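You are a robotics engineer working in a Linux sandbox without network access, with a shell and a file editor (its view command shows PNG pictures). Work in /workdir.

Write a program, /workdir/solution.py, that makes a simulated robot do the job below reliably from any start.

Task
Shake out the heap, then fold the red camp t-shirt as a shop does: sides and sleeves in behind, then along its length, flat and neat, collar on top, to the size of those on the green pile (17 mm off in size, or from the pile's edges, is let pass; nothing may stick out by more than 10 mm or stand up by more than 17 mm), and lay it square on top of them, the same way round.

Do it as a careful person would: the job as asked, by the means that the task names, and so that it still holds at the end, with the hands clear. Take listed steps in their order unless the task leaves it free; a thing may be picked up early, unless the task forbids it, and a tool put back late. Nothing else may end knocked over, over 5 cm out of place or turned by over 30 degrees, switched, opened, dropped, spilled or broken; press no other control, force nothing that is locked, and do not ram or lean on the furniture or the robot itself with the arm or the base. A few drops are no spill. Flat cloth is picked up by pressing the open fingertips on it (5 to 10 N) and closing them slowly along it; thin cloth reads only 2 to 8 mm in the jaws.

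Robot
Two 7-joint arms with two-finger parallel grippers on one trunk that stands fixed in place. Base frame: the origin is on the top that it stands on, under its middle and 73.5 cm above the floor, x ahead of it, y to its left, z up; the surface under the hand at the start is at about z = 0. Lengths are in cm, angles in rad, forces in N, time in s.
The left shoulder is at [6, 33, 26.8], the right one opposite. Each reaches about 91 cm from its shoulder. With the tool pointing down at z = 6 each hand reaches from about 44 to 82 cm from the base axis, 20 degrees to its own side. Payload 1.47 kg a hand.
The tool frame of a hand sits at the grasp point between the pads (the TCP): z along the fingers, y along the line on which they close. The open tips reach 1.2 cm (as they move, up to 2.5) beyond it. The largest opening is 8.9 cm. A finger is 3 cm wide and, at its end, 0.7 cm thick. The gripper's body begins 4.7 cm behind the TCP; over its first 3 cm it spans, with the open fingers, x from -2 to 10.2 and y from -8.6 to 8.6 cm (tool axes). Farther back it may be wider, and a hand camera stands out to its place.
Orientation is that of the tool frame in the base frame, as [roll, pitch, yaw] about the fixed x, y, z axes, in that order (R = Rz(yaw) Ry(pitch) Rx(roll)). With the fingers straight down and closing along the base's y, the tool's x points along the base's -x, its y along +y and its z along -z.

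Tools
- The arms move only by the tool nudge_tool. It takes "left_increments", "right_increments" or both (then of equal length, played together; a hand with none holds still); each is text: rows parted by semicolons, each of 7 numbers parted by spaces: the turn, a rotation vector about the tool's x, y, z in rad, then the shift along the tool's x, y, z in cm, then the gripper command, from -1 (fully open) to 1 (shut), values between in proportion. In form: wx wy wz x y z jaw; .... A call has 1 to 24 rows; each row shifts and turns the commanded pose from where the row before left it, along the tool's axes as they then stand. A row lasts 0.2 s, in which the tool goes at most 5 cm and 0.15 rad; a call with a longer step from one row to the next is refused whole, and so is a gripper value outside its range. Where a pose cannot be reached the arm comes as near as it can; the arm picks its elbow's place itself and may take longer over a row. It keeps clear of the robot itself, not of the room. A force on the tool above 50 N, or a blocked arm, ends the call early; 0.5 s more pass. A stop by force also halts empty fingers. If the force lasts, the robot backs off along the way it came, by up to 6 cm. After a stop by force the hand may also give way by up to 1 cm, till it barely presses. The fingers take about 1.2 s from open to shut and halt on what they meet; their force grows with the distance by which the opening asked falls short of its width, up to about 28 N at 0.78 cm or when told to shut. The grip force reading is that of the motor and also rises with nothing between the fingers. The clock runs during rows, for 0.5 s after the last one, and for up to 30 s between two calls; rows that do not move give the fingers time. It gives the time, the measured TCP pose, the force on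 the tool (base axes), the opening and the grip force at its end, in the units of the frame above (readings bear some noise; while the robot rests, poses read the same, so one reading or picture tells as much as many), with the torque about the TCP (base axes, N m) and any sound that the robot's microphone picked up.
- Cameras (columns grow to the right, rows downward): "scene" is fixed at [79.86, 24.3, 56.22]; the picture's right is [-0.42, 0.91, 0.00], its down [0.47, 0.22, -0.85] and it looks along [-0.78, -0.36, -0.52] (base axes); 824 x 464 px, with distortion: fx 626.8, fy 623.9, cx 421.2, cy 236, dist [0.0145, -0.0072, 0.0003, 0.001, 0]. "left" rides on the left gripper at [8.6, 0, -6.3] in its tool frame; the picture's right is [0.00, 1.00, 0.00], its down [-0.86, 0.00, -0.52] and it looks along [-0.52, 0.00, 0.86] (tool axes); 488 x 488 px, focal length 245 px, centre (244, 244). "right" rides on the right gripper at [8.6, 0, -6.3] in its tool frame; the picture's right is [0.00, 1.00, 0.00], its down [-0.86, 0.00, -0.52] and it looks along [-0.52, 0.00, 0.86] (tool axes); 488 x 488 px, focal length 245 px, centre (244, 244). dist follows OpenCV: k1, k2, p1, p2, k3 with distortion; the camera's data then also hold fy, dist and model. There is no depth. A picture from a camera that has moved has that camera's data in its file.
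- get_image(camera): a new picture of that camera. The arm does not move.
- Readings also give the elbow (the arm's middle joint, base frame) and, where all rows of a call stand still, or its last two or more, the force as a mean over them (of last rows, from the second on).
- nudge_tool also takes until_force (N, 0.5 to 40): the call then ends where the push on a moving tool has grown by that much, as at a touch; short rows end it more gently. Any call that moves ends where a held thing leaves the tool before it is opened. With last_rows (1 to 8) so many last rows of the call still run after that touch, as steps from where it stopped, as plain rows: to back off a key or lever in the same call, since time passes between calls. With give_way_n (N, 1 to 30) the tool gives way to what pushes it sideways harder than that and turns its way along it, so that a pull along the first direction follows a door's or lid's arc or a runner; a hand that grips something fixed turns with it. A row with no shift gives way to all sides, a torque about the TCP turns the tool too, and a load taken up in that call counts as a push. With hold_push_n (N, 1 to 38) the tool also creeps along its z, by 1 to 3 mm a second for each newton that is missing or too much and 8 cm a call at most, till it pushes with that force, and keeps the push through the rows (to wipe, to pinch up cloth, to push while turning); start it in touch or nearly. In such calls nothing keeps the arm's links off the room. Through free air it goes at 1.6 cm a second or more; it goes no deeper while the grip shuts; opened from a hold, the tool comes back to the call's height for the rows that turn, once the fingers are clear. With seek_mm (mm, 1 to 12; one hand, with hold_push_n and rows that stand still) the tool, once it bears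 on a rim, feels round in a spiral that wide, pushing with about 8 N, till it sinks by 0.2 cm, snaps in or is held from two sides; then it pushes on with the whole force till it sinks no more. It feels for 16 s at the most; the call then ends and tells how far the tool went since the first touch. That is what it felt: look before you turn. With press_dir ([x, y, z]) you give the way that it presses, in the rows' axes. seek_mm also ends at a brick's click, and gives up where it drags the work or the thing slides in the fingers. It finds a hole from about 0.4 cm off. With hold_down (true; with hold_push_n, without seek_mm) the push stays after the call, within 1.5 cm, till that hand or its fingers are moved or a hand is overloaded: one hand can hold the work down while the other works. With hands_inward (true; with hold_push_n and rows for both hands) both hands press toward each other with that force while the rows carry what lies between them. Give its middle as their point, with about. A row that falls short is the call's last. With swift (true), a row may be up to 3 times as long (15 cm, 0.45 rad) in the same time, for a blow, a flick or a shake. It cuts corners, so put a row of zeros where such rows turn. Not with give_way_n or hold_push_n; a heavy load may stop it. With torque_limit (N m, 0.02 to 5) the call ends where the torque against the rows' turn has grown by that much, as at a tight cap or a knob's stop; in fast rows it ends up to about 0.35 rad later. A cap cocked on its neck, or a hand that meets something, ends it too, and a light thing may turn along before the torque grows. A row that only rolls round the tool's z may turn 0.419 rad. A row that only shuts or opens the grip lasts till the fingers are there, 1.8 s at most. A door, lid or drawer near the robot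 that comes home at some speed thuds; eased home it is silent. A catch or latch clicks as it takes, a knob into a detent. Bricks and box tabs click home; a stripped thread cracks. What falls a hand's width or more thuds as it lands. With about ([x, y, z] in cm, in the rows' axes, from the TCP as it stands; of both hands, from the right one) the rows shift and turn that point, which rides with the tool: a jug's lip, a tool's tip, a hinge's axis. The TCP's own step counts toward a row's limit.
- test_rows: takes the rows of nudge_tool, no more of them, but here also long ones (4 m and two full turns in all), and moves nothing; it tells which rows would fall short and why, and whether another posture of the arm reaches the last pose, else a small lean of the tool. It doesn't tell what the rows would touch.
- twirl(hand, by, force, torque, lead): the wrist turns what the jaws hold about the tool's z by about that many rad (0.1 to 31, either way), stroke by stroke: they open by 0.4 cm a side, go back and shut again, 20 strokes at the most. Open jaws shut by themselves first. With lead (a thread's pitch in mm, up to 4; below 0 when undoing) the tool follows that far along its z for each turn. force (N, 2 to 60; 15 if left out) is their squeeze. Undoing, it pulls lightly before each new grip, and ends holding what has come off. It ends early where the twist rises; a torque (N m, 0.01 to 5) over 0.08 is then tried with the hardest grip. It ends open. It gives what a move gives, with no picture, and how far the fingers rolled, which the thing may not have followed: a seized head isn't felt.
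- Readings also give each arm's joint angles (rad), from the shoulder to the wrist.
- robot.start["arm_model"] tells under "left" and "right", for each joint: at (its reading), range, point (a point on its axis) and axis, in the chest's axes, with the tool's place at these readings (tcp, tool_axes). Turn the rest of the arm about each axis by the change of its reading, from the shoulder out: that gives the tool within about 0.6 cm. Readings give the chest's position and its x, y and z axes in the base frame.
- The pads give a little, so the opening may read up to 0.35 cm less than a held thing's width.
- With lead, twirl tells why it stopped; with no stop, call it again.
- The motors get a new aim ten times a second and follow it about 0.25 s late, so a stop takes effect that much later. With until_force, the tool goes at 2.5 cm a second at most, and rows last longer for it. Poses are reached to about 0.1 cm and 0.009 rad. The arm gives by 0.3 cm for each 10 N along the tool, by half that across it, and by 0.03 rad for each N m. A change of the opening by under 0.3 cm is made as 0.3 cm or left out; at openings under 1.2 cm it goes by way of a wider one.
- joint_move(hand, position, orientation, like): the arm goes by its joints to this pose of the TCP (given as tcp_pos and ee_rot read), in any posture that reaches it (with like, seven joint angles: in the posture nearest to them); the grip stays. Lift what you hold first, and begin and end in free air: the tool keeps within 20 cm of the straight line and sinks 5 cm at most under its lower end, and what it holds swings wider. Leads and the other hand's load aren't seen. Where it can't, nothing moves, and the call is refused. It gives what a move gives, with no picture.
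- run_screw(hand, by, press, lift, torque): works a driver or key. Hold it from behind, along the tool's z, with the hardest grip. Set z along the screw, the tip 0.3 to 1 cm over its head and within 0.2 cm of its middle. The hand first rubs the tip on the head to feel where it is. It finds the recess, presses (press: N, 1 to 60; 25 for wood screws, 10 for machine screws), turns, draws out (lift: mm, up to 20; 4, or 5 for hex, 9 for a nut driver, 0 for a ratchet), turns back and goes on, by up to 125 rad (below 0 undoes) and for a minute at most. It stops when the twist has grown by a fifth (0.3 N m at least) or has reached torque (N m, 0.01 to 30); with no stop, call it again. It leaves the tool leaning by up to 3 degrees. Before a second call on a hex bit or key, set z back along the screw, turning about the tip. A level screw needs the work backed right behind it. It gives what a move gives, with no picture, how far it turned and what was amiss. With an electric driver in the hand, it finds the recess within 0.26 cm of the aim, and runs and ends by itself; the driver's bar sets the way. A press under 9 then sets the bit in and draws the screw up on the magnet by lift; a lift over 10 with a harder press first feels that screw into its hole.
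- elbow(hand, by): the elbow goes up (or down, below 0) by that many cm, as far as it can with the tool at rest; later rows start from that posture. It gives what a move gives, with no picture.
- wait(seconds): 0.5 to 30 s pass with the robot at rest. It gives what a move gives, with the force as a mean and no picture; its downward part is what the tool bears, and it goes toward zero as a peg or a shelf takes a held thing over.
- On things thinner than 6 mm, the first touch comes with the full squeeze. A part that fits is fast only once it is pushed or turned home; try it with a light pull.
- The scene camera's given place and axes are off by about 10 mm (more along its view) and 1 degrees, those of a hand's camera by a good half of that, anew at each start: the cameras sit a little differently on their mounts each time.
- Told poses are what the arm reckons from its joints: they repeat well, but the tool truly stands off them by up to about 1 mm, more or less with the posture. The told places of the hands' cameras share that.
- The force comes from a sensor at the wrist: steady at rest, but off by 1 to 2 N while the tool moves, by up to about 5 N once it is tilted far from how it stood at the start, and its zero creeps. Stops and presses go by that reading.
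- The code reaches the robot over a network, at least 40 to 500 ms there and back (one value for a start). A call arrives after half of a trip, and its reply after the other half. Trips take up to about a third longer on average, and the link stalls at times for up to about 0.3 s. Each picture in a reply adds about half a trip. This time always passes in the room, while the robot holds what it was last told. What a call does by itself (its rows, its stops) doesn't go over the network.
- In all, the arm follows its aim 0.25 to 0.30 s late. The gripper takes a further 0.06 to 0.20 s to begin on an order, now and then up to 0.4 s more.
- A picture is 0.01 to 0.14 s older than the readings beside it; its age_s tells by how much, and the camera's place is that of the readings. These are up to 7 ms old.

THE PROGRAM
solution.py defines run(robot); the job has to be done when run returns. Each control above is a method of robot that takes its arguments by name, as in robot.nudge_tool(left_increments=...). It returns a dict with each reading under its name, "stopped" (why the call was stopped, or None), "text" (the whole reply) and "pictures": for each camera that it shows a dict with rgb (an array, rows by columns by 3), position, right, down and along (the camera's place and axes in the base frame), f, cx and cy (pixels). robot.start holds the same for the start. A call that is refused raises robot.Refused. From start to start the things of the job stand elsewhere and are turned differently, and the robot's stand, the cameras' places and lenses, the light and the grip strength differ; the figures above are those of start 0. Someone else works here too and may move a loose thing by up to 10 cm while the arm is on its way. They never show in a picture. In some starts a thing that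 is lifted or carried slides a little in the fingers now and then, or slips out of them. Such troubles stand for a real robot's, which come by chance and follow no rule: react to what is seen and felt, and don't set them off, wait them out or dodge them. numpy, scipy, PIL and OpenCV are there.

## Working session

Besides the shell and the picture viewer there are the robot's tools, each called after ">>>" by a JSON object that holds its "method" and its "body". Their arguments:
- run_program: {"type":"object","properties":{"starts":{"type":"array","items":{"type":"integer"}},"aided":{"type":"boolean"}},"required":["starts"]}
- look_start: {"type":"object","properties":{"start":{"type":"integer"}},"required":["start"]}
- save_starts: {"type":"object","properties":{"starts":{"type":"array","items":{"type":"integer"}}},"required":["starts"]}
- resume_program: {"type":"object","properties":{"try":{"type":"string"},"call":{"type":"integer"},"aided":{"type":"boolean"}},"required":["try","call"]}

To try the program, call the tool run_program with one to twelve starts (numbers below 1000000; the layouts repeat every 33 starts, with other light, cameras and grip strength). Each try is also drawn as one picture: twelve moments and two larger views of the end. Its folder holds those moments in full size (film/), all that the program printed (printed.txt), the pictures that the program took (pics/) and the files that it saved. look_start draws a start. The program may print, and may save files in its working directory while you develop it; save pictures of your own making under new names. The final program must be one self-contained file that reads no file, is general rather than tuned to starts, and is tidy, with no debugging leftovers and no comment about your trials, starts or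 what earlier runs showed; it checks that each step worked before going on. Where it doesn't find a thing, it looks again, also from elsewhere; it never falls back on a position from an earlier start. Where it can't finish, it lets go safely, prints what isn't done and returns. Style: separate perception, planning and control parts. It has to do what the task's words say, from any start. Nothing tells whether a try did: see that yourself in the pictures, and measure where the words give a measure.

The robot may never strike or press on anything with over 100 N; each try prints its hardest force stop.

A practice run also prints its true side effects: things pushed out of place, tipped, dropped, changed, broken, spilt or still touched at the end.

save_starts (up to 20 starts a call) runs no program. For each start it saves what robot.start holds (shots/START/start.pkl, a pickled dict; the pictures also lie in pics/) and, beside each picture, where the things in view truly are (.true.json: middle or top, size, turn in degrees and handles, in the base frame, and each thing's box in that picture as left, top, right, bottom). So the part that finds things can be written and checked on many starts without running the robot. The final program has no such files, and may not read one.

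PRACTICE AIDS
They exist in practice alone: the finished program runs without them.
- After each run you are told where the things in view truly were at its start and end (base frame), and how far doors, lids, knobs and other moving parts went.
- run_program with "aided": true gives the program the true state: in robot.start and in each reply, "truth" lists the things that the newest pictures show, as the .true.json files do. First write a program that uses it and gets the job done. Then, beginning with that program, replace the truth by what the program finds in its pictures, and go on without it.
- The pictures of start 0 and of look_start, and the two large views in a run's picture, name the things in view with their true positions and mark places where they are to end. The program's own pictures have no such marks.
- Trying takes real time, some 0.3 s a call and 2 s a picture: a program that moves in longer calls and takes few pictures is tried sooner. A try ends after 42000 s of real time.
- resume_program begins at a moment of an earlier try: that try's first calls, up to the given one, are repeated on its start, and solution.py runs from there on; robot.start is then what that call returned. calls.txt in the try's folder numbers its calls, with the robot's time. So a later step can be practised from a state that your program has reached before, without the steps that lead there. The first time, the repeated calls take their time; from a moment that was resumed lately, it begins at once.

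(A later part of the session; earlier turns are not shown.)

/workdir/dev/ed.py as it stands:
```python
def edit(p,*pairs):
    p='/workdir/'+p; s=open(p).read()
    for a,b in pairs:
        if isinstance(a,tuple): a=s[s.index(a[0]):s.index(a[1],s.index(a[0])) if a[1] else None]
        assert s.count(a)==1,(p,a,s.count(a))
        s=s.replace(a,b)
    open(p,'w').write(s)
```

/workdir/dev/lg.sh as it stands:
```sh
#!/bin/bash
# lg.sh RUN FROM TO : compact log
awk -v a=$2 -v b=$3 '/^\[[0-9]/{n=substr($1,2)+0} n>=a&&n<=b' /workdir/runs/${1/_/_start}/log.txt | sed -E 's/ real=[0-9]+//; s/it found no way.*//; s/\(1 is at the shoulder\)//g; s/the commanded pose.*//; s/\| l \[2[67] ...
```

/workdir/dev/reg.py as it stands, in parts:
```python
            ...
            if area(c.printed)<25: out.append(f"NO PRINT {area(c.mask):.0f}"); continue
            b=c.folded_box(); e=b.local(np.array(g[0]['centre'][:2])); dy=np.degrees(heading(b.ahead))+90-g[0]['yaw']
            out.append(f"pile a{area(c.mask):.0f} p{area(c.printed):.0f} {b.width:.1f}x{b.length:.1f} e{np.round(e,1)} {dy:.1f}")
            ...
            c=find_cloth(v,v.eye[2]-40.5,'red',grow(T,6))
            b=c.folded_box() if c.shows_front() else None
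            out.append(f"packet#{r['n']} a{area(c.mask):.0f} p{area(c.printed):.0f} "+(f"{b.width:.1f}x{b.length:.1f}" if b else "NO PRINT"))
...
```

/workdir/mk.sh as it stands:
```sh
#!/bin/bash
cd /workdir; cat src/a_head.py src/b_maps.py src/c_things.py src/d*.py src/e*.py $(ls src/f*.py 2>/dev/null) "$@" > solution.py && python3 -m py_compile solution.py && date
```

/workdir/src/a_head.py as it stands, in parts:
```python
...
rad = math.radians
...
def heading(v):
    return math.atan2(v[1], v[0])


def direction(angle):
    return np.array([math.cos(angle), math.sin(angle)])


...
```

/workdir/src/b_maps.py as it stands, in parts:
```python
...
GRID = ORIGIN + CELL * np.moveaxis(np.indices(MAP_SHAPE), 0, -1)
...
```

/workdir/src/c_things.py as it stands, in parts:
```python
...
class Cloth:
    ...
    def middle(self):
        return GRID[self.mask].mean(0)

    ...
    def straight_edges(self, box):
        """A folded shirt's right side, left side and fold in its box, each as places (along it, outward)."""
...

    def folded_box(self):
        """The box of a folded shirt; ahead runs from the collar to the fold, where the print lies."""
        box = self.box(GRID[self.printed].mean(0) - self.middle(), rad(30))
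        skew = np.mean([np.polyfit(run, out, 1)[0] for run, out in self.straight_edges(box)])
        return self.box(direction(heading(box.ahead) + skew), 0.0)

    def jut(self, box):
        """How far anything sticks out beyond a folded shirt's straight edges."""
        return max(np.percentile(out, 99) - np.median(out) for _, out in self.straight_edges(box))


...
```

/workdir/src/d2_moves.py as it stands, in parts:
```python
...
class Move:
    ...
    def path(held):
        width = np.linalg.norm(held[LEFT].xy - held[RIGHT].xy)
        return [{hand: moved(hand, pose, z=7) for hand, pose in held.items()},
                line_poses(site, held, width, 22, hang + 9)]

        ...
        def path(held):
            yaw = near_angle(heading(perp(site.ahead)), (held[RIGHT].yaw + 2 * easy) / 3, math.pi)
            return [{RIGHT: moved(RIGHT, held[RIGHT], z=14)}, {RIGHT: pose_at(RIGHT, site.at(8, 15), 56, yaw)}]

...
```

View /workdir/dev/m.png

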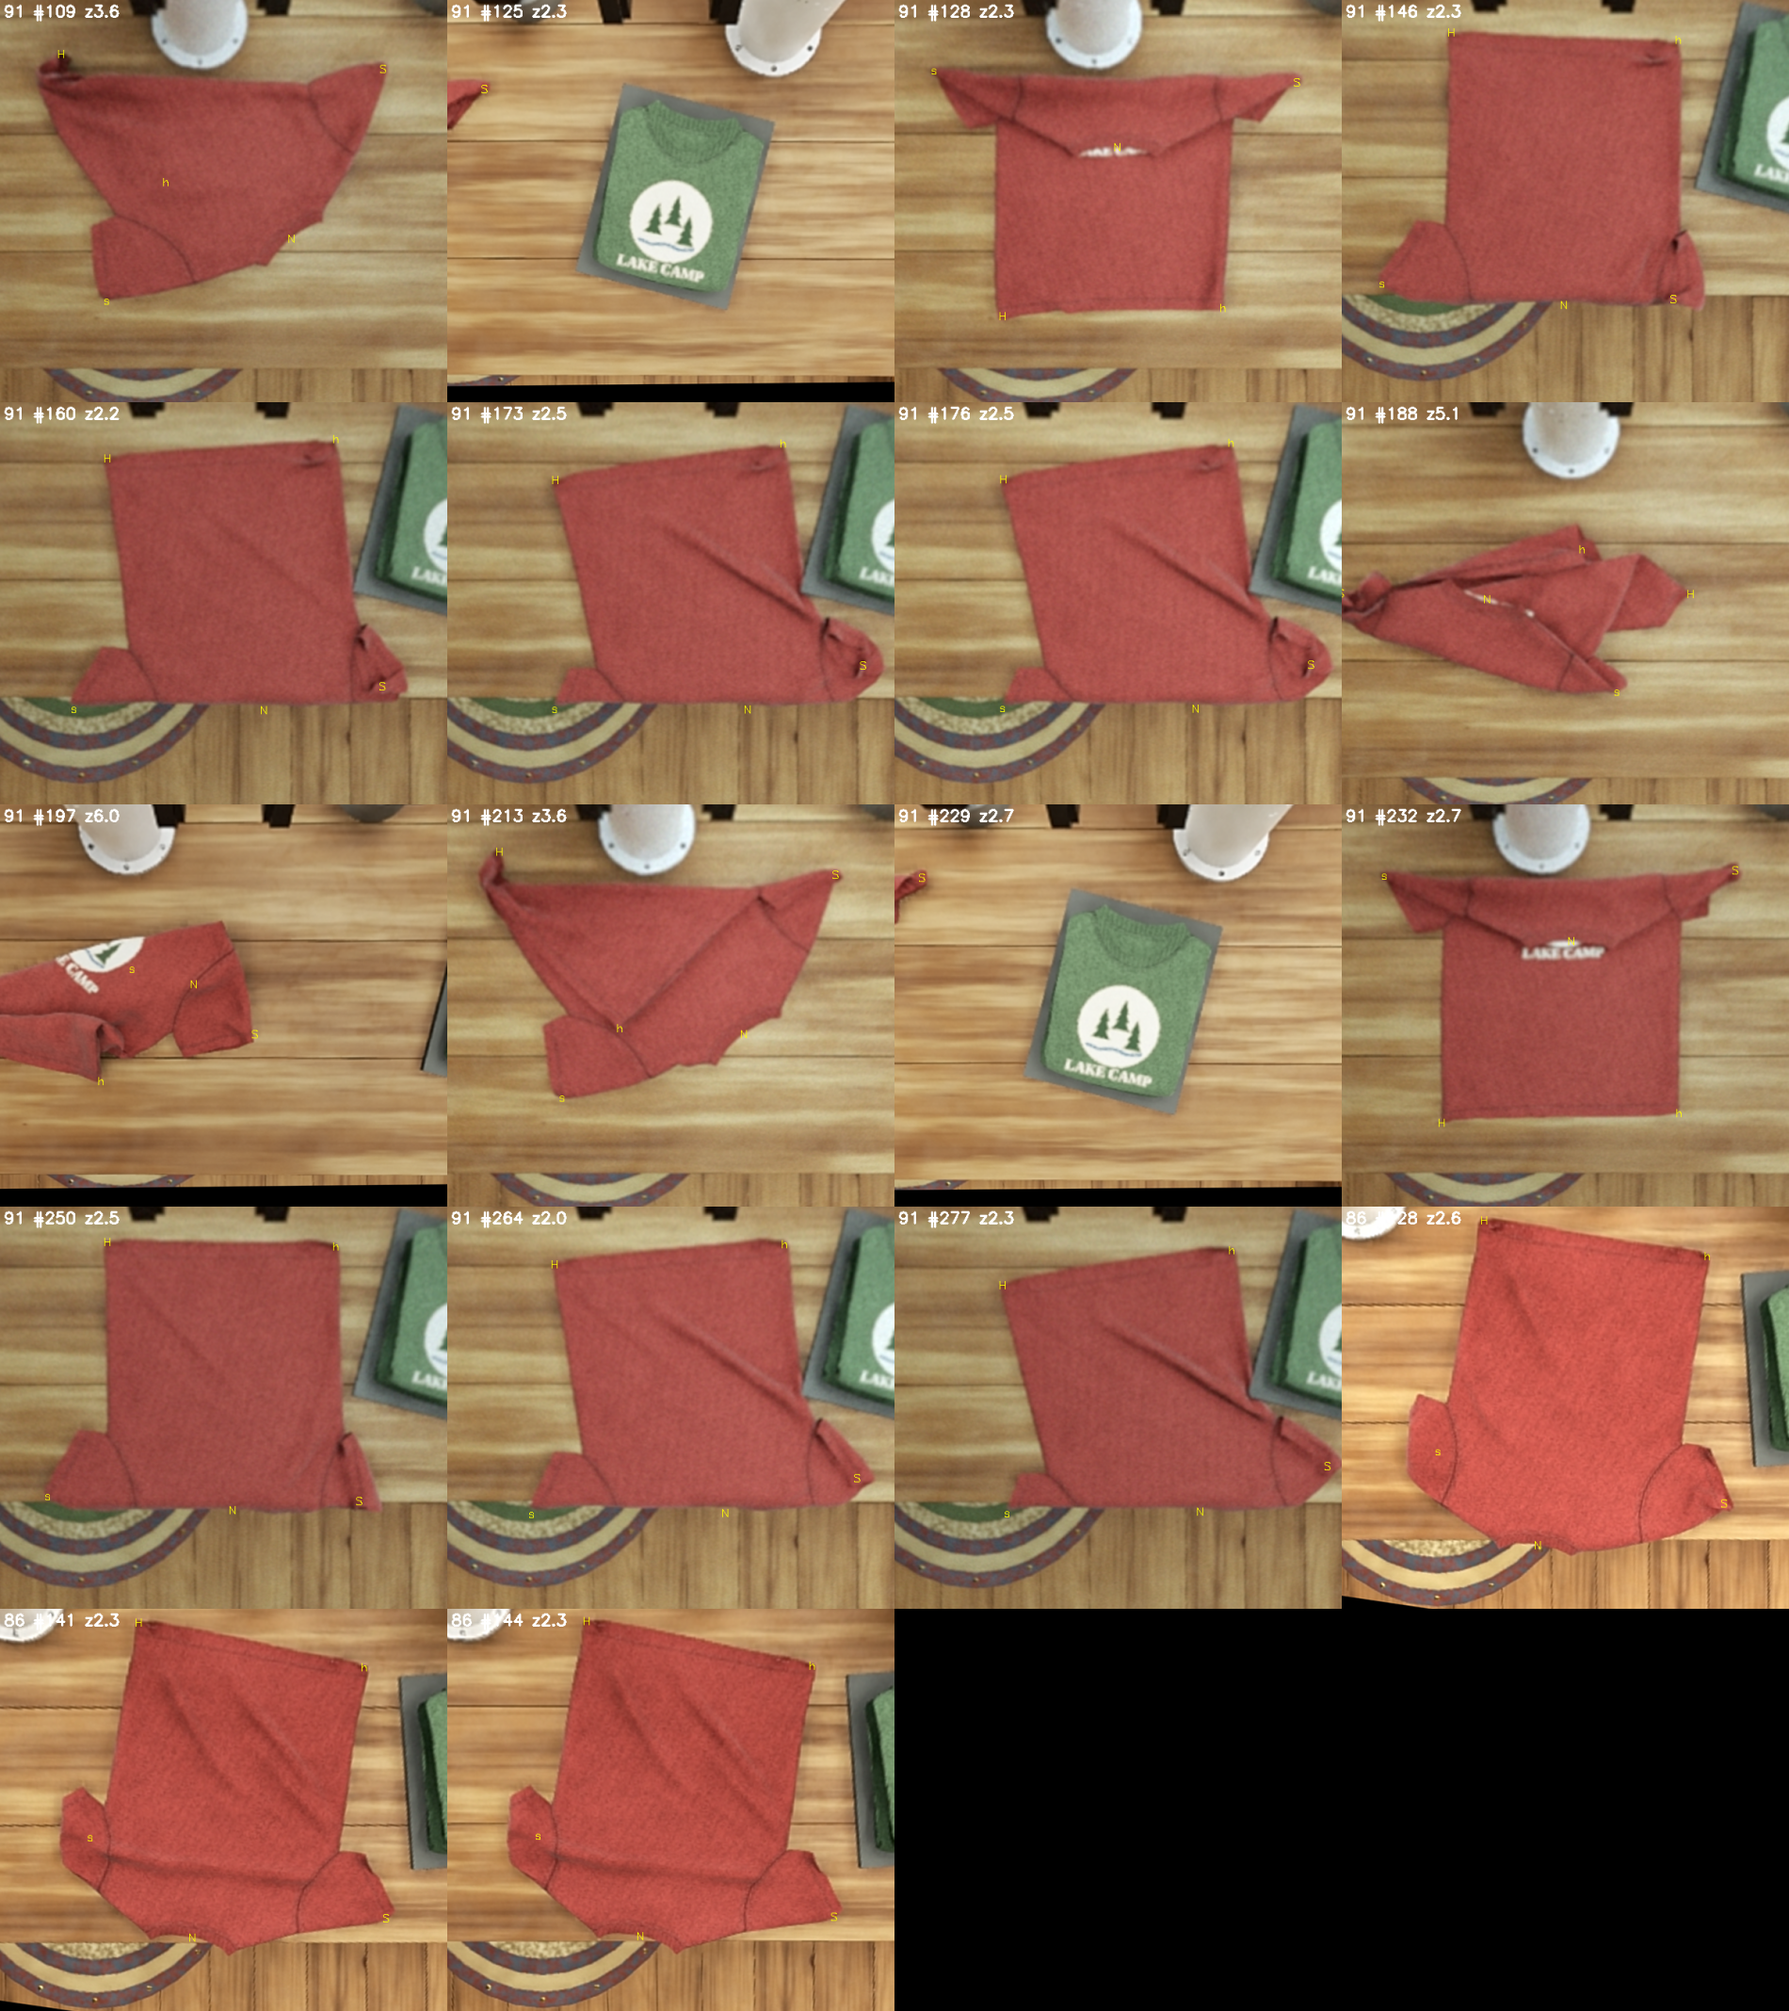

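```bash
cd /workdir && for r in 91 86 81 78; do echo == $r; grep -E 'laid out|pull_sleeves|take/take' runs/035_start$r/log.txt | grep -B2 -A2 'pull_sleeves/carry' | sed -E 's/ real=[0-9]+//; s/ e[0-9]+ j[-0-9.,]+//g' | cut -c1-170 | head -14; done
```

```text
== 91
[150] take/take t=321.1 | l [52.7,7.1,3.0] F[0.4,0.8,1.7] g3.68 | r [49.3,-34.6,3.1] F[0.1,-0.2,-0.2] g3.71 
[151] take/take t=324.1 | l [52.9,5.4,2.9] F[0.3,2.0,6.8] g0.67 | r [49.5,-33.0,2.7] F[-0.1,-1.5,6.4] g0.29 
[152] pull_sleeves/carry t=326.1 | l [50.8,10.9,3.2] F[0.5,-3.8,3.6] g0.35 | r [48.9,-33.6,2.9] F[0.5,2.8,0.0] g0.29 
[155] pull_sleeves/release t=329.1 | l [50.8,14.9,6.0] F[0.0,-0.2,0.2] g1.95 | r [48.8,-37.9,6.0] F[0.0,0.0,-0.5] g1.95 
## laid out: 1.00 of the outline is in place, sleeves 0.56, length 1.012
[164] take/take t=341.3 | l [50.4,13.1,3.1] F[0.1,0.1,0.6] g3.68 | r [51.5,-30.0,3.1] F[-0.1,0.0,-0.4] g3.68 
[165] take/take t=344.3 | l [50.8,11.4,3.0] F[-0.2,1.8,7.2] g0.32 | r [51.6,-28.5,2.7] F[-0.9,-2.2,8.5] g0.24 
[166] pull_sleeves/carry t=345.9 | l [48.4,14.6,3.1] F[0.5,-1.5,1.5] g0.32 | r [51.7,-29.4,3.0] F[0.0,1.1,0.3] g0.24 
[169] pull_sleeves/release t=348.2 | l [47.9,18.7,6.0] F[0.2,-0.2,-0.4] g2.0 | r [52.1,-33.5,5.9] F[0.1,0.3,-0.5] g2.0 
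## laid out: 1.00 of the outline is in place, sleeves 0.40, length 1.012
--
[254] take/take t=530.6 | l [52.4,9.0,3.1] F[0.3,0.5,0.2] g3.71 | r [50.1,-33.7,3.0] F[0.2,0.1,0.1] g3.68 
[255] take/take t=533.6 | l [52.6,7.4,2.9] F[-0.6,2.5,8.0] g0.51 | r [50.2,-32.1,2.7] F[0.0,-1.6,7.2] g0.32 
[256] pull_sleeves/carry t=535.6 | l [49.7,11.8,3.1] F[0.7,-2.1,1.8] g0.51 | r [49.5,-32.9,3.0] F[-0.1,2.2,0.4] g0.32 
== 86
[132] take/take t=295.6 | l [46.5,15.9,3.1] F[0.0,-0.2,0.1] g3.72 | r [42.1,-25.9,3.1] F[0.1,-0.1,0.7] g3.72 
[133] take/take t=298.7 | l [46.4,14.2,2.7] F[-0.4,1.8,8.1] g0.37 | r [42.5,-24.3,2.8] F[0.0,-1.6,6.3] g0.47 
[134] pull_sleeves/carry t=300.8 | l [46.6,15.5,3.0] F[-0.7,-4.4,0.2] g0.4 | r [39.3,-28.7,3.1] F[0.9,3.9,0.8] g0.47 
[137] pull_sleeves/release t=303.4 | l [47.2,19.7,6.1] F[0.4,-0.4,-0.2] g2.01 | r [38.6,-32.8,6.1] F[-0.2,-0.2,0.3] g2.05 
## laid out: 0.98 of the outline is in place, sleeves 0.75, length 0.986
== 81
[143] take/take t=323.7 | l [49.3,3.3,3.1] F[0.0,0.3,0.2] g3.72 | r [57.3,-35.2,3.1] F[0.1,0.0,0.3] g3.72 
[144] take/take t=326.9 | l [49.9,1.6,2.8] F[-0.8,2.4,7.8] g0.6 | r [57.1,-33.7,2.5] F[-0.5,-1.5,7.5] g0.23 
[145] pull_sleeves/carry t=328.9 | l [46.8,6.8,3.1] F[0.3,-0.9,1.2] g0.39 | r [55.5,-37.0,3.0] F[0.1,0.7,0.1] g0.23 
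[148] pull_sleeves/release t=331.4 | l [45.8,10.7,6.0] F[0.3,0.5,-0.4] g2.0 | r [56.4,-41.0,6.0] F[0.0,0.1,0.0] g2.0 
## laid out: 0.98 of the outline is in place, sleeves 0.96, length 0.977
--
[232] take/take t=517.9 | l [47.8,4.5,3.2] F[0.4,0.3,0.1] g3.64 | r [55.8,-37.2,3.1] F[0.0,-0.2,0.5] g3.69 
[233] take/take t=520.9 | l [48.4,2.8,2.9] F[-0.2,2.1,6.3] g0.31 | r [55.6,-35.7,2.5] F[0.2,-2.0,6.7] g0.29 
[234] pull_sleeves/carry t=522.6 | l [47.0,5.8,3.1] F[0.4,-0.1,0.5] g0.31 | r [55.1,-37.7,3.0] F[0.0,0.3,0.4] g0.29 
[237] pull_sleeves/release t=525.0 | l [46.1,9.9,6.0] F[0.1,0.3,0.1] g2.03 | r [56.0,-41.6,6.0] F[0.1,-0.1,0.4] g1.95 
## laid out: 0.99 of the outline is in place, sleeves 1.00, length 1.014
== 78
[240] take/take t=575.7 | l [42.6,-2.1,3.0] F[-0.2,0.8,-0.1] g3.73 | r [49.8,-40.9,3.1] F[0.3,0.0,0.1] g3.64 
[241] take/take t=578.8 | l [43.1,-3.8,2.8] F[-0.9,2.3,8.1] g0.32 | r [49.8,-39.4,2.7] F[0.2,-1.9,6.8] g0.29 
[242] pull_sleeves/carry t=580.8 | l [42.3,2.2,3.0] F[0.5,-0.7,1.5] g0.32 | r [49.6,-40.9,3.0] F[0.1,0.7,0.5] g0.29 
[245] pull_sleeves/release t=583.4 | l [41.6,6.3,6.0] F[0.2,0.3,-0.2] g1.96 | r [50.3,-44.9,6.1] F[0.2,0.2,0.0] g2.03 
## laid out: 0.91 of the outline is in place, sleeves 0.93, length 0.951
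```

```bash
cd /workdir && W=215 dev/lg.sh 035_84 200 246 | grep -v ' look \|test ' | sed -E 's/ F\[[^]]*\]//g' | head -40; W=300 dev/lg.sh 035_96 300 330 | grep -v ' look ' | sed -E 's/ F\[[^]]*\]//g' | head -0
```

```text
[-] REFUSED joint_move travel/swing right [34, -32, 18] 
[-] REFUSED joint_move travel/swing left [8, -17, 18] 
[-] REFUSED joint_move travel/swing right [34, -32, 18] 
[-] REFUSED joint_move travel/swing left [8, -17, 18] 
[204] take/take t=480.4 | l [34.1,-32.4,3.1] g3.68 e36 j0.0,0.9 | r [8.3,-17.0,3.1] g3.32 e44 j-1.2,2.4 
[205] take/take t=483.7 | l [34.5,-31.1,2.8] g0.28 e38 j0.0,0.9 | r [8.7,-15.6,2.7] g0.24 e45 j-1.3,2.4 
[206] fold_side/carry t=487.9 | l [40.8,-3.6,3.9] g0.28 e52 j-0.0,0.6 | r [10.8,-6.4,3.9] g0.24 e47 j-1.4,2.4 
[209] fold_side/release t=490.9 | l [41.6,-0.5,7.0] g2.0 e53 j-0.0,0.5 | r [11.5,-3.3,6.9] g1.96 e47 j-1.3,2.4 
[210] look/travel t=492.4 | l [41.5,-0.6,18.5] g2.0 e55 j-0.0,0.5 | r [11.6,-3.3,18.4] g1.96 e45 j-1.0,2.3 
[211] travel/swing t=495.0 | r [11.6,-3.3,18.4] g1.96 e45 j-1.0,2.3 
[212] travel/swing t=498.3 | r [23.8,-5.7,49.9] g1.96 e55 j0.4,1.1 
## the first side: 2.2 cm off
[214] travel/swing t=501.0 | r [15.8,12.9,18.5] g1.96 e56 j0.2,1.6 
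[215] travel/swing t=504.0 | l [46.0,14.6,18.5] g2.0 e56 j0.0,0.2 | r [15.8,12.9,18.5] g1.96 e56 j0.2,1.6 
[217] take/take t=507.1 | l [46.1,14.4,3.1] g3.72 e54 j0.0,0.2 | r [15.8,12.8,3.1] g3.32 e53 j0.2,1.7 
[218] take/take t=510.4 | l [46.0,12.8,2.7] g0.24 e53 j0.0,0.3 | r [15.5,11.7,2.7] g0.44 e53 j0.2,1.7 
[219] fold_side/carry t=515.0 | l [39.0,-15.6,4.0] g0.24 e44 j0.1,1.0 | r [12.5,-1.6,3.4] g0.2 e56 j-0.1,1.6 
[222] fold_side/release t=520.0 | l [38.2,-18.7,7.0] g1.96 e43 j0.2,1.0 | r [11.7,-4.5,6.5] g2.0 e47 j-1.8,3.0 
[223] look/travel t=521.1 | l [38.3,-18.7,10.8] g1.96 e44 j0.2,1.0 | r [11.8,-4.5,7.4] g2.0 e48 j-1.9,3.1  right hand out of reach, approached as far as the arm can: row 1 (row 1: jo
[224] travel/swing t=523.9 | r [11.8,-4.5,7.4] g2.0 e48 j-1.9,3.1 
[225] travel/swing t=528.1 | r [23.8,-5.8,49.8] g2.08 e55 j0.4,1.1 
## the width: 1.6 cm off
## Starting again: the arms do not reach
[227] travel/swing t=530.9 
[228] travel/swing t=533.8 | r [23.6,-7.1,49.9] g2.08 e54 j0.3,0.9 
## Starting again: the arms do not reach
[230] travel/swing t=536.8 
[231] travel/swing t=539.6 | r [23.7,-7.1,49.9] g2.08 e55 j0.3,0.9 
## Starting again: the arms do not reach
[233] travel/swing t=542.7 
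[234] travel/swing t=545.5 | r [23.6,-7.1,49.8] g2.08 e55 j0.3,0.9 
## Starting again: the arms do not reach
[236] travel/swing t=548.6 
[237] travel/swing t=551.2 | r [23.6,-7.1,49.8] g2.08 e54 j0.3,0.9 
## Starting again: the arms do not reach
[239] travel/swing t=554.1 
[240] travel/swing t=556.9 | r [23.7,-7.1,49.9] g2.08 e54 j0.3,0.9 
## Starting again: the arms do not reach
[242] travel/swing t=560.0 
[243] travel/swing t=562.6 | r [23.6,-7.1,49.9] g2.08 e55 j0.3,0.9 
```

```bash
cd /workdir && n=$(grep -n 'did not reach its place' runs/035_start96/log.txt | head -1 | cut -d: -f1); sed -n "$((n-22)),$((n+1))p" runs/035_start96/log.txt | grep -v ' look ' | sed -E 's/ real=[0-9]+//; s/ F\[[^]]*\]//g; s/it found no way.*//' | cut -c1-330; echo; for r in 97 78; do grep -B3 'blocked' runs/035_start$r/log.txt | grep -v '##\|test\|look' | sed -E 's/ real=[0-9]+//; s/ F\[[^]]*\]//g' | cut -c1-200; done; grep -c . runs/035_start97/log.txt; grep -B8 -m1 'do not reach' runs/035_start97/log.txt | cut -c1-220
```

```text
[199] test take/can_reach
[200] take/take t=430.0 | l [53.0,-8.3,3.7] g4.44 e45 j-0.0,2.1 | r [49.7,-20.5,3.6] g4.51 e53 j-0.0,2.1 
[201] take/take t=433.1 | l [51.3,-8.0,2.9] g0.4 e46 j-0.0,2.1 | r [48.0,-19.9,2.8] g0.4 e54 j-0.0,2.1 
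[202] fold_length/carry t=437.1 | l [45.1,-6.4,21.5] g0.35 e54 j-0.0,2.2 | r [42.1,-18.6,21.4] g0.33 e56 j0.1,2.2 
[203] fold_length/carry t=441.2 | l [19.1,-0.1,3.8] g0.35 e56 j0.3,2.9 | r [16.3,-12.3,4.1] g0.33 e55 j0.6,3.0 
[204] test release/can_reach
[205] test release/can_reach r (row 2: the arm would meet the robot's body; short by 1.7 cm and 0.0 rad; another posture of the arm reaches t
[206] test release/can_reach
[207] fold_length/release t=443.7 | l [14.2,1.2,6.7] g2.0 e57 j0.4,2.9 | r [13.5,-11.7,7.0] g2.05 e52 j0.6,3.0 
[208] look/travel t=444.9 | l [14.2,1.1,18.5] g2.0 e55 j0.3,2.7 | r [13.6,-11.6,18.6] g2.0 e46 j0.5,2.8 
[209] travel/swing t=448.9 | l [14.2,1.1,18.4] g2.0 e55 j0.3,2.7 | r [26.9,-47.0,30.5] g2.0 e51 j0.0,-0.0 
[210] travel/swing t=452.6 | l [26.5,28.2,41.9] g2.0 e47 j0.0,0.3 | r [26.9,-47.0,30.5] g2.0 e51 j0.0,0.0 
[212] travel/swing t=454.6 | l [27.0,47.0,30.5] g2.0 e51 j0.0,-0.0 | r [27.0,-47.0,30.5] g2.0 e51 j0.0,0.0 
[213] travel/swing t=457.3 | l [27.0,47.0,30.5] g2.0 e51 j0.0,-0.0 | r [18.9,-8.2,34.1] g2.0 e51 j0.1,1.2 
## the size: 1.1 cm off
## an edge: 0.2 cm off
[215] travel/swing t=459.2 | l [27.0,47.0,30.5] g2.0 e51 j0.0,-0.0 | r [20.5,-16.3,18.3] g2.05 e37 j0.3,0.5 
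[216] travel/swing t=461.5 | l [23.9,1.0,18.3] g2.0 e55 j0.2,0.3 | r [20.4,-16.3,18.3] g2.0 e37 j0.3,0.5 
[217] test take/can_reach
[218] take/take t=462.6 | l [23.9,1.1,11.1] g3.67 e56 j0.2,0.1 | r [20.5,-16.2,13.6] g3.72 e42 j0.3,0.4  right hand out of reach, approached as far as the arm can: row 2 (row 2: the arm would meet the robot's body; short by 2.6 cm and 0.035 rad)
## Starting again: the left hand did not reach its place
[219] put_down/travel t=463.6 | l [23.9,1.1,18.2] g4.6 e55 j0.2,0.3 | r [20.6,-16.2,18.4] g4.6 e40 j0.3,0.5 

[58] drape/release t=140.9 | l [8.0,4.2,3.4] g2.01 e56 j0.4,0.2 | r [24.9,-34.0,3.5] g2.01 e54 j-0.6,-1.7 STOP stopped in row 5 (left hand): the arm was blocked (hand on the robot's body); the command
--
[170] drape/release t=436.4 | l [8.1,4.1,3.5] g1.95 e56 j0.3,0.3 | r [24.8,-33.7,3.5] g2.08 e53 j-0.6,-1.7 STOP stopped in row 4 (left hand): the arm was blocked (hand on the robot's body); the comman
[56] drape/release t=128.2 | l [10.7,-12.3,6.5] g2.03 e54 j0.2,-0.0 | r [10.6,-51.8,6.4] g1.96 e49 j-0.7,-2.5 
223
[124] test release/can_reach
[125] drape/release t=311.0 real=3817 | l [7.5,12.1,6.4] F[-0.3,-0.1,0.0] g1.95 e53 j0.3,-0.5 | r [2.0,-14.0,6.3] F[-0.8,-0.3,0.7] g2.01 e44 j-1.1,1.1 
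[126] look/travel t=312.5 real=3818 | l [7.6,12.0,18.5] F[-0.1,0.0,-0.6] g1.95 e47 j0.2,-0.5 | r [2.2,-14.0,18.6] F[-0.4,0.1,1.0] g2.01 e40 j-0.7,1.0 
[127] travel/swing t=315.6 real=3821 | l [26.9,47.0,30.5] F[0.2,0.2,0.2] g1.95 e51 j0.0,-0.0 | r [2.1,-14.0,18.5] F[-0.8,-0.2,0.9] g2.01 e40 j-0.7,1.0 
[128] travel/swing t=319.0 real=3824 | l [26.9,46.9,30.5] F[0.3,0.0,0.1] g1.95 e51 j0.0,-0.0 | r [21.9,-4.7,49.9] F[-1.2,-0.3,0.7] g2.01 e55 j0.4,1.2 
[129] look right seek/look [[[3.6, -17.1, 1.5], [9.7, 12.0, 1.2], [43.5, 10.5, 3.9], [35.2, -30.0, 0.5]], [48.3, -8.8, 0.2], 0.93, 4.8]
## laid out: 0.99 of the outline is in place, sleeves 0.53, length 1.030
[130] look right seek/look [[[3.6, -17.1, 1.5], [9.7, 12.0, 1.2], [43.5, 10.5, 3.9], [35.2, -30.0, 0.5]], [48.3, -8.8, 0.2], 0.93, 4.8]
## Starting again: the arms do not reach
```

```bash
cd /workdir && python3 - <<'E'
import sys; sys.path.insert(0,'dev')
from ed import edit
edit('src/c_things.py',
(('    def folded_box(self):','    def jut('),'''    def folded_box(self, ahead):
        """The box of a folded shirt whose collar points roughly against the given way."""
        box = self.box(ahead, rad(30))
        skew = np.mean([np.polyfit(run, out, 1)[0] for run, out in self.straight_edges(box)])
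        return self.box(direction(heading(box.ahead) + skew), 0.0)

    def toward_print(self):
        return GRID[self.printed].mean(0) - self.middle()

'''))
E
sed -i "s/b=c.folded_box(); s=f\"packet/b=c.folded_box(N['pile']['ahead'] if t['top_z']>6.5 else N['folding']['ahead']); s=f\"packet/" dev/geo.py
sed -i "s/b=c.folded_box(); e=/b=c.folded_box(c.toward_print()); e=/; s/b=c.folded_box() if/b=c.folded_box(c.toward_print()) if/" dev/reg.py
cat dev/sh.py | head -20; python3 dev/geo.py '035_*' '034_*'
```

```text
import sys; sys.path.insert(0,'/workdir/dev')
from show import *
exec("".join(open(f'/workdir/src/{n}.py').read() for n in ('a_head','b_maps','c_things')))
def views(d,skip=('survey',)):
    rec=pickle.load(open(d+'/rec.pkl','rb')); M=rec[0].get('notes',{}).get('mounts') or {h:np.zeros(6) for h in HANDS}
    for f,r,t in looks(d):
        if r['cam']!='scene' and not any(s in r['tag'] for s in skip): yield View(r['cam'],load(f),M[r['cam']]),r,t
def top(v,t,label,c=None,half=(27,30),res=0.1,z=0.6):
    c=v.eye[:2] if c is None else c
    X,Y=np.meshgrid(np.arange(-half[0],half[0],res)+c[0],np.arange(-half[1],half[1],res)+c[1],indexing='ij')
    im=cv2.remap(v.rgb,v.pixel(np.stack([X,Y],-1),z).astype(np.float32),None,cv2.INTER_CUBIC)[:,:,::-1].copy()
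    if t:
        for k,q in enumerate(t['own_corners']+[t['neck']]):
            cv2.putText(im,'HhSsN'[k],(int((q[1]-Y[0,0])/res)-4,int((q[0]-X[0,0])/res)+4),0,0.5,(0,255,255),1)
        label+=f" z{t['top_z']}"
    cv2.putText(im,label,(5,22),0,0.7,(255,255,255),2); return im
if __name__=='__main__':
    cols=int(sys.argv[1]); ims=[top(v,t,d.split('/')[-1].replace('start','')+' '+str(r['n'])) for d in sys.argv[2:] for v,r,t in views(d)]
    mont(ims,cols,min(600,1900//cols),'/workdir/dev/m.png')
034_start14
    strip#2 z2.7 L42.5 w[20.  19.3 18.8 19.1] neck[-0.2 21. ]
    packet#22 z4.0 19.8x23.2
    packet#40 z9.3 19.4x21.1 off[-0.2 -0.1] -0deg edges R-1.0 L0.3 collar0.2 fold-0.8
035_start67
    strip#139 z3.0 L42.3 w[19.  18.7 18.2 18.7] neck[-0.5 20.9]
    packet#158 z4.0 18.9x24.4
    packet#174 z9.7 19.3x20.6 off[-0.5 -0.1] 0deg edges R-1.0 L-0.1 collar0.2 fold-1.2
    packet#226 z8.5 19.0x21.5 off[-0.4 -0.1] 1deg edges R-0.7 L-0.1 collar-0.1 fold-0.7
035_start68
    strip#124 z3.1 L42.5 w[16.7 17.4 17.2 17.7] neck[-0.7 20.9]
    packet#143 z4.4 18.2x23.0
    packet#159 z9.6 17.9x22.0 off[-0.1 -0.2] -3deg edges R0.0 L-0.6 collar-0.1 fold-0.8
    packet#211 z8.3 18.0x22.6 off[-0.1 -0.2] -3deg edges R0.0 L-0.5 collar-0.1 fold-0.4
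035_start72
    packet#158 z4.5 16.6x22.5
    packet#174 z9.8 17.3x21.4 off[-0.5 -1.1] -2deg edges R-0.0 L-1.3 collar-0.7 fold-1.5
    packet#226 z8.7 16.9x22.1 off[-0.4 -1. ] -3deg edges R0.2 L-1.3 collar-0.9 fold-1.0
035_start81
    strip#268 z2.6 L42.3 w[16.8 16.9 17.4 17.8] neck[ 1.3 21.2]
    packet#285 z4.1 17.3x23.6
    packet#301 z8.7 17.6x22.6 off[ 0.4 -0.7] -2deg edges R0.5 L-0.3 collar-1.2 fold-0.8
035_start87
    strip#144 z2.7 L42.5 w[17.6 17.2 16.8 16.9] neck[ 0.6 21.1]
    packet#163 z3.8 17.9x23.7
    packet#179 z8.9 18.2x22.4 off[-0.2 -0.1] -1deg edges R-0.3 L0.0 collar-0.2 fold-0.2
    packet#231 z8.2 18.5x23.3 off[-0.  -0.2] -1deg edges R-0.1 L0.6 collar-0.7 fold0.1
035_start96
    packet#214 z3.6 17.7x23.7
```

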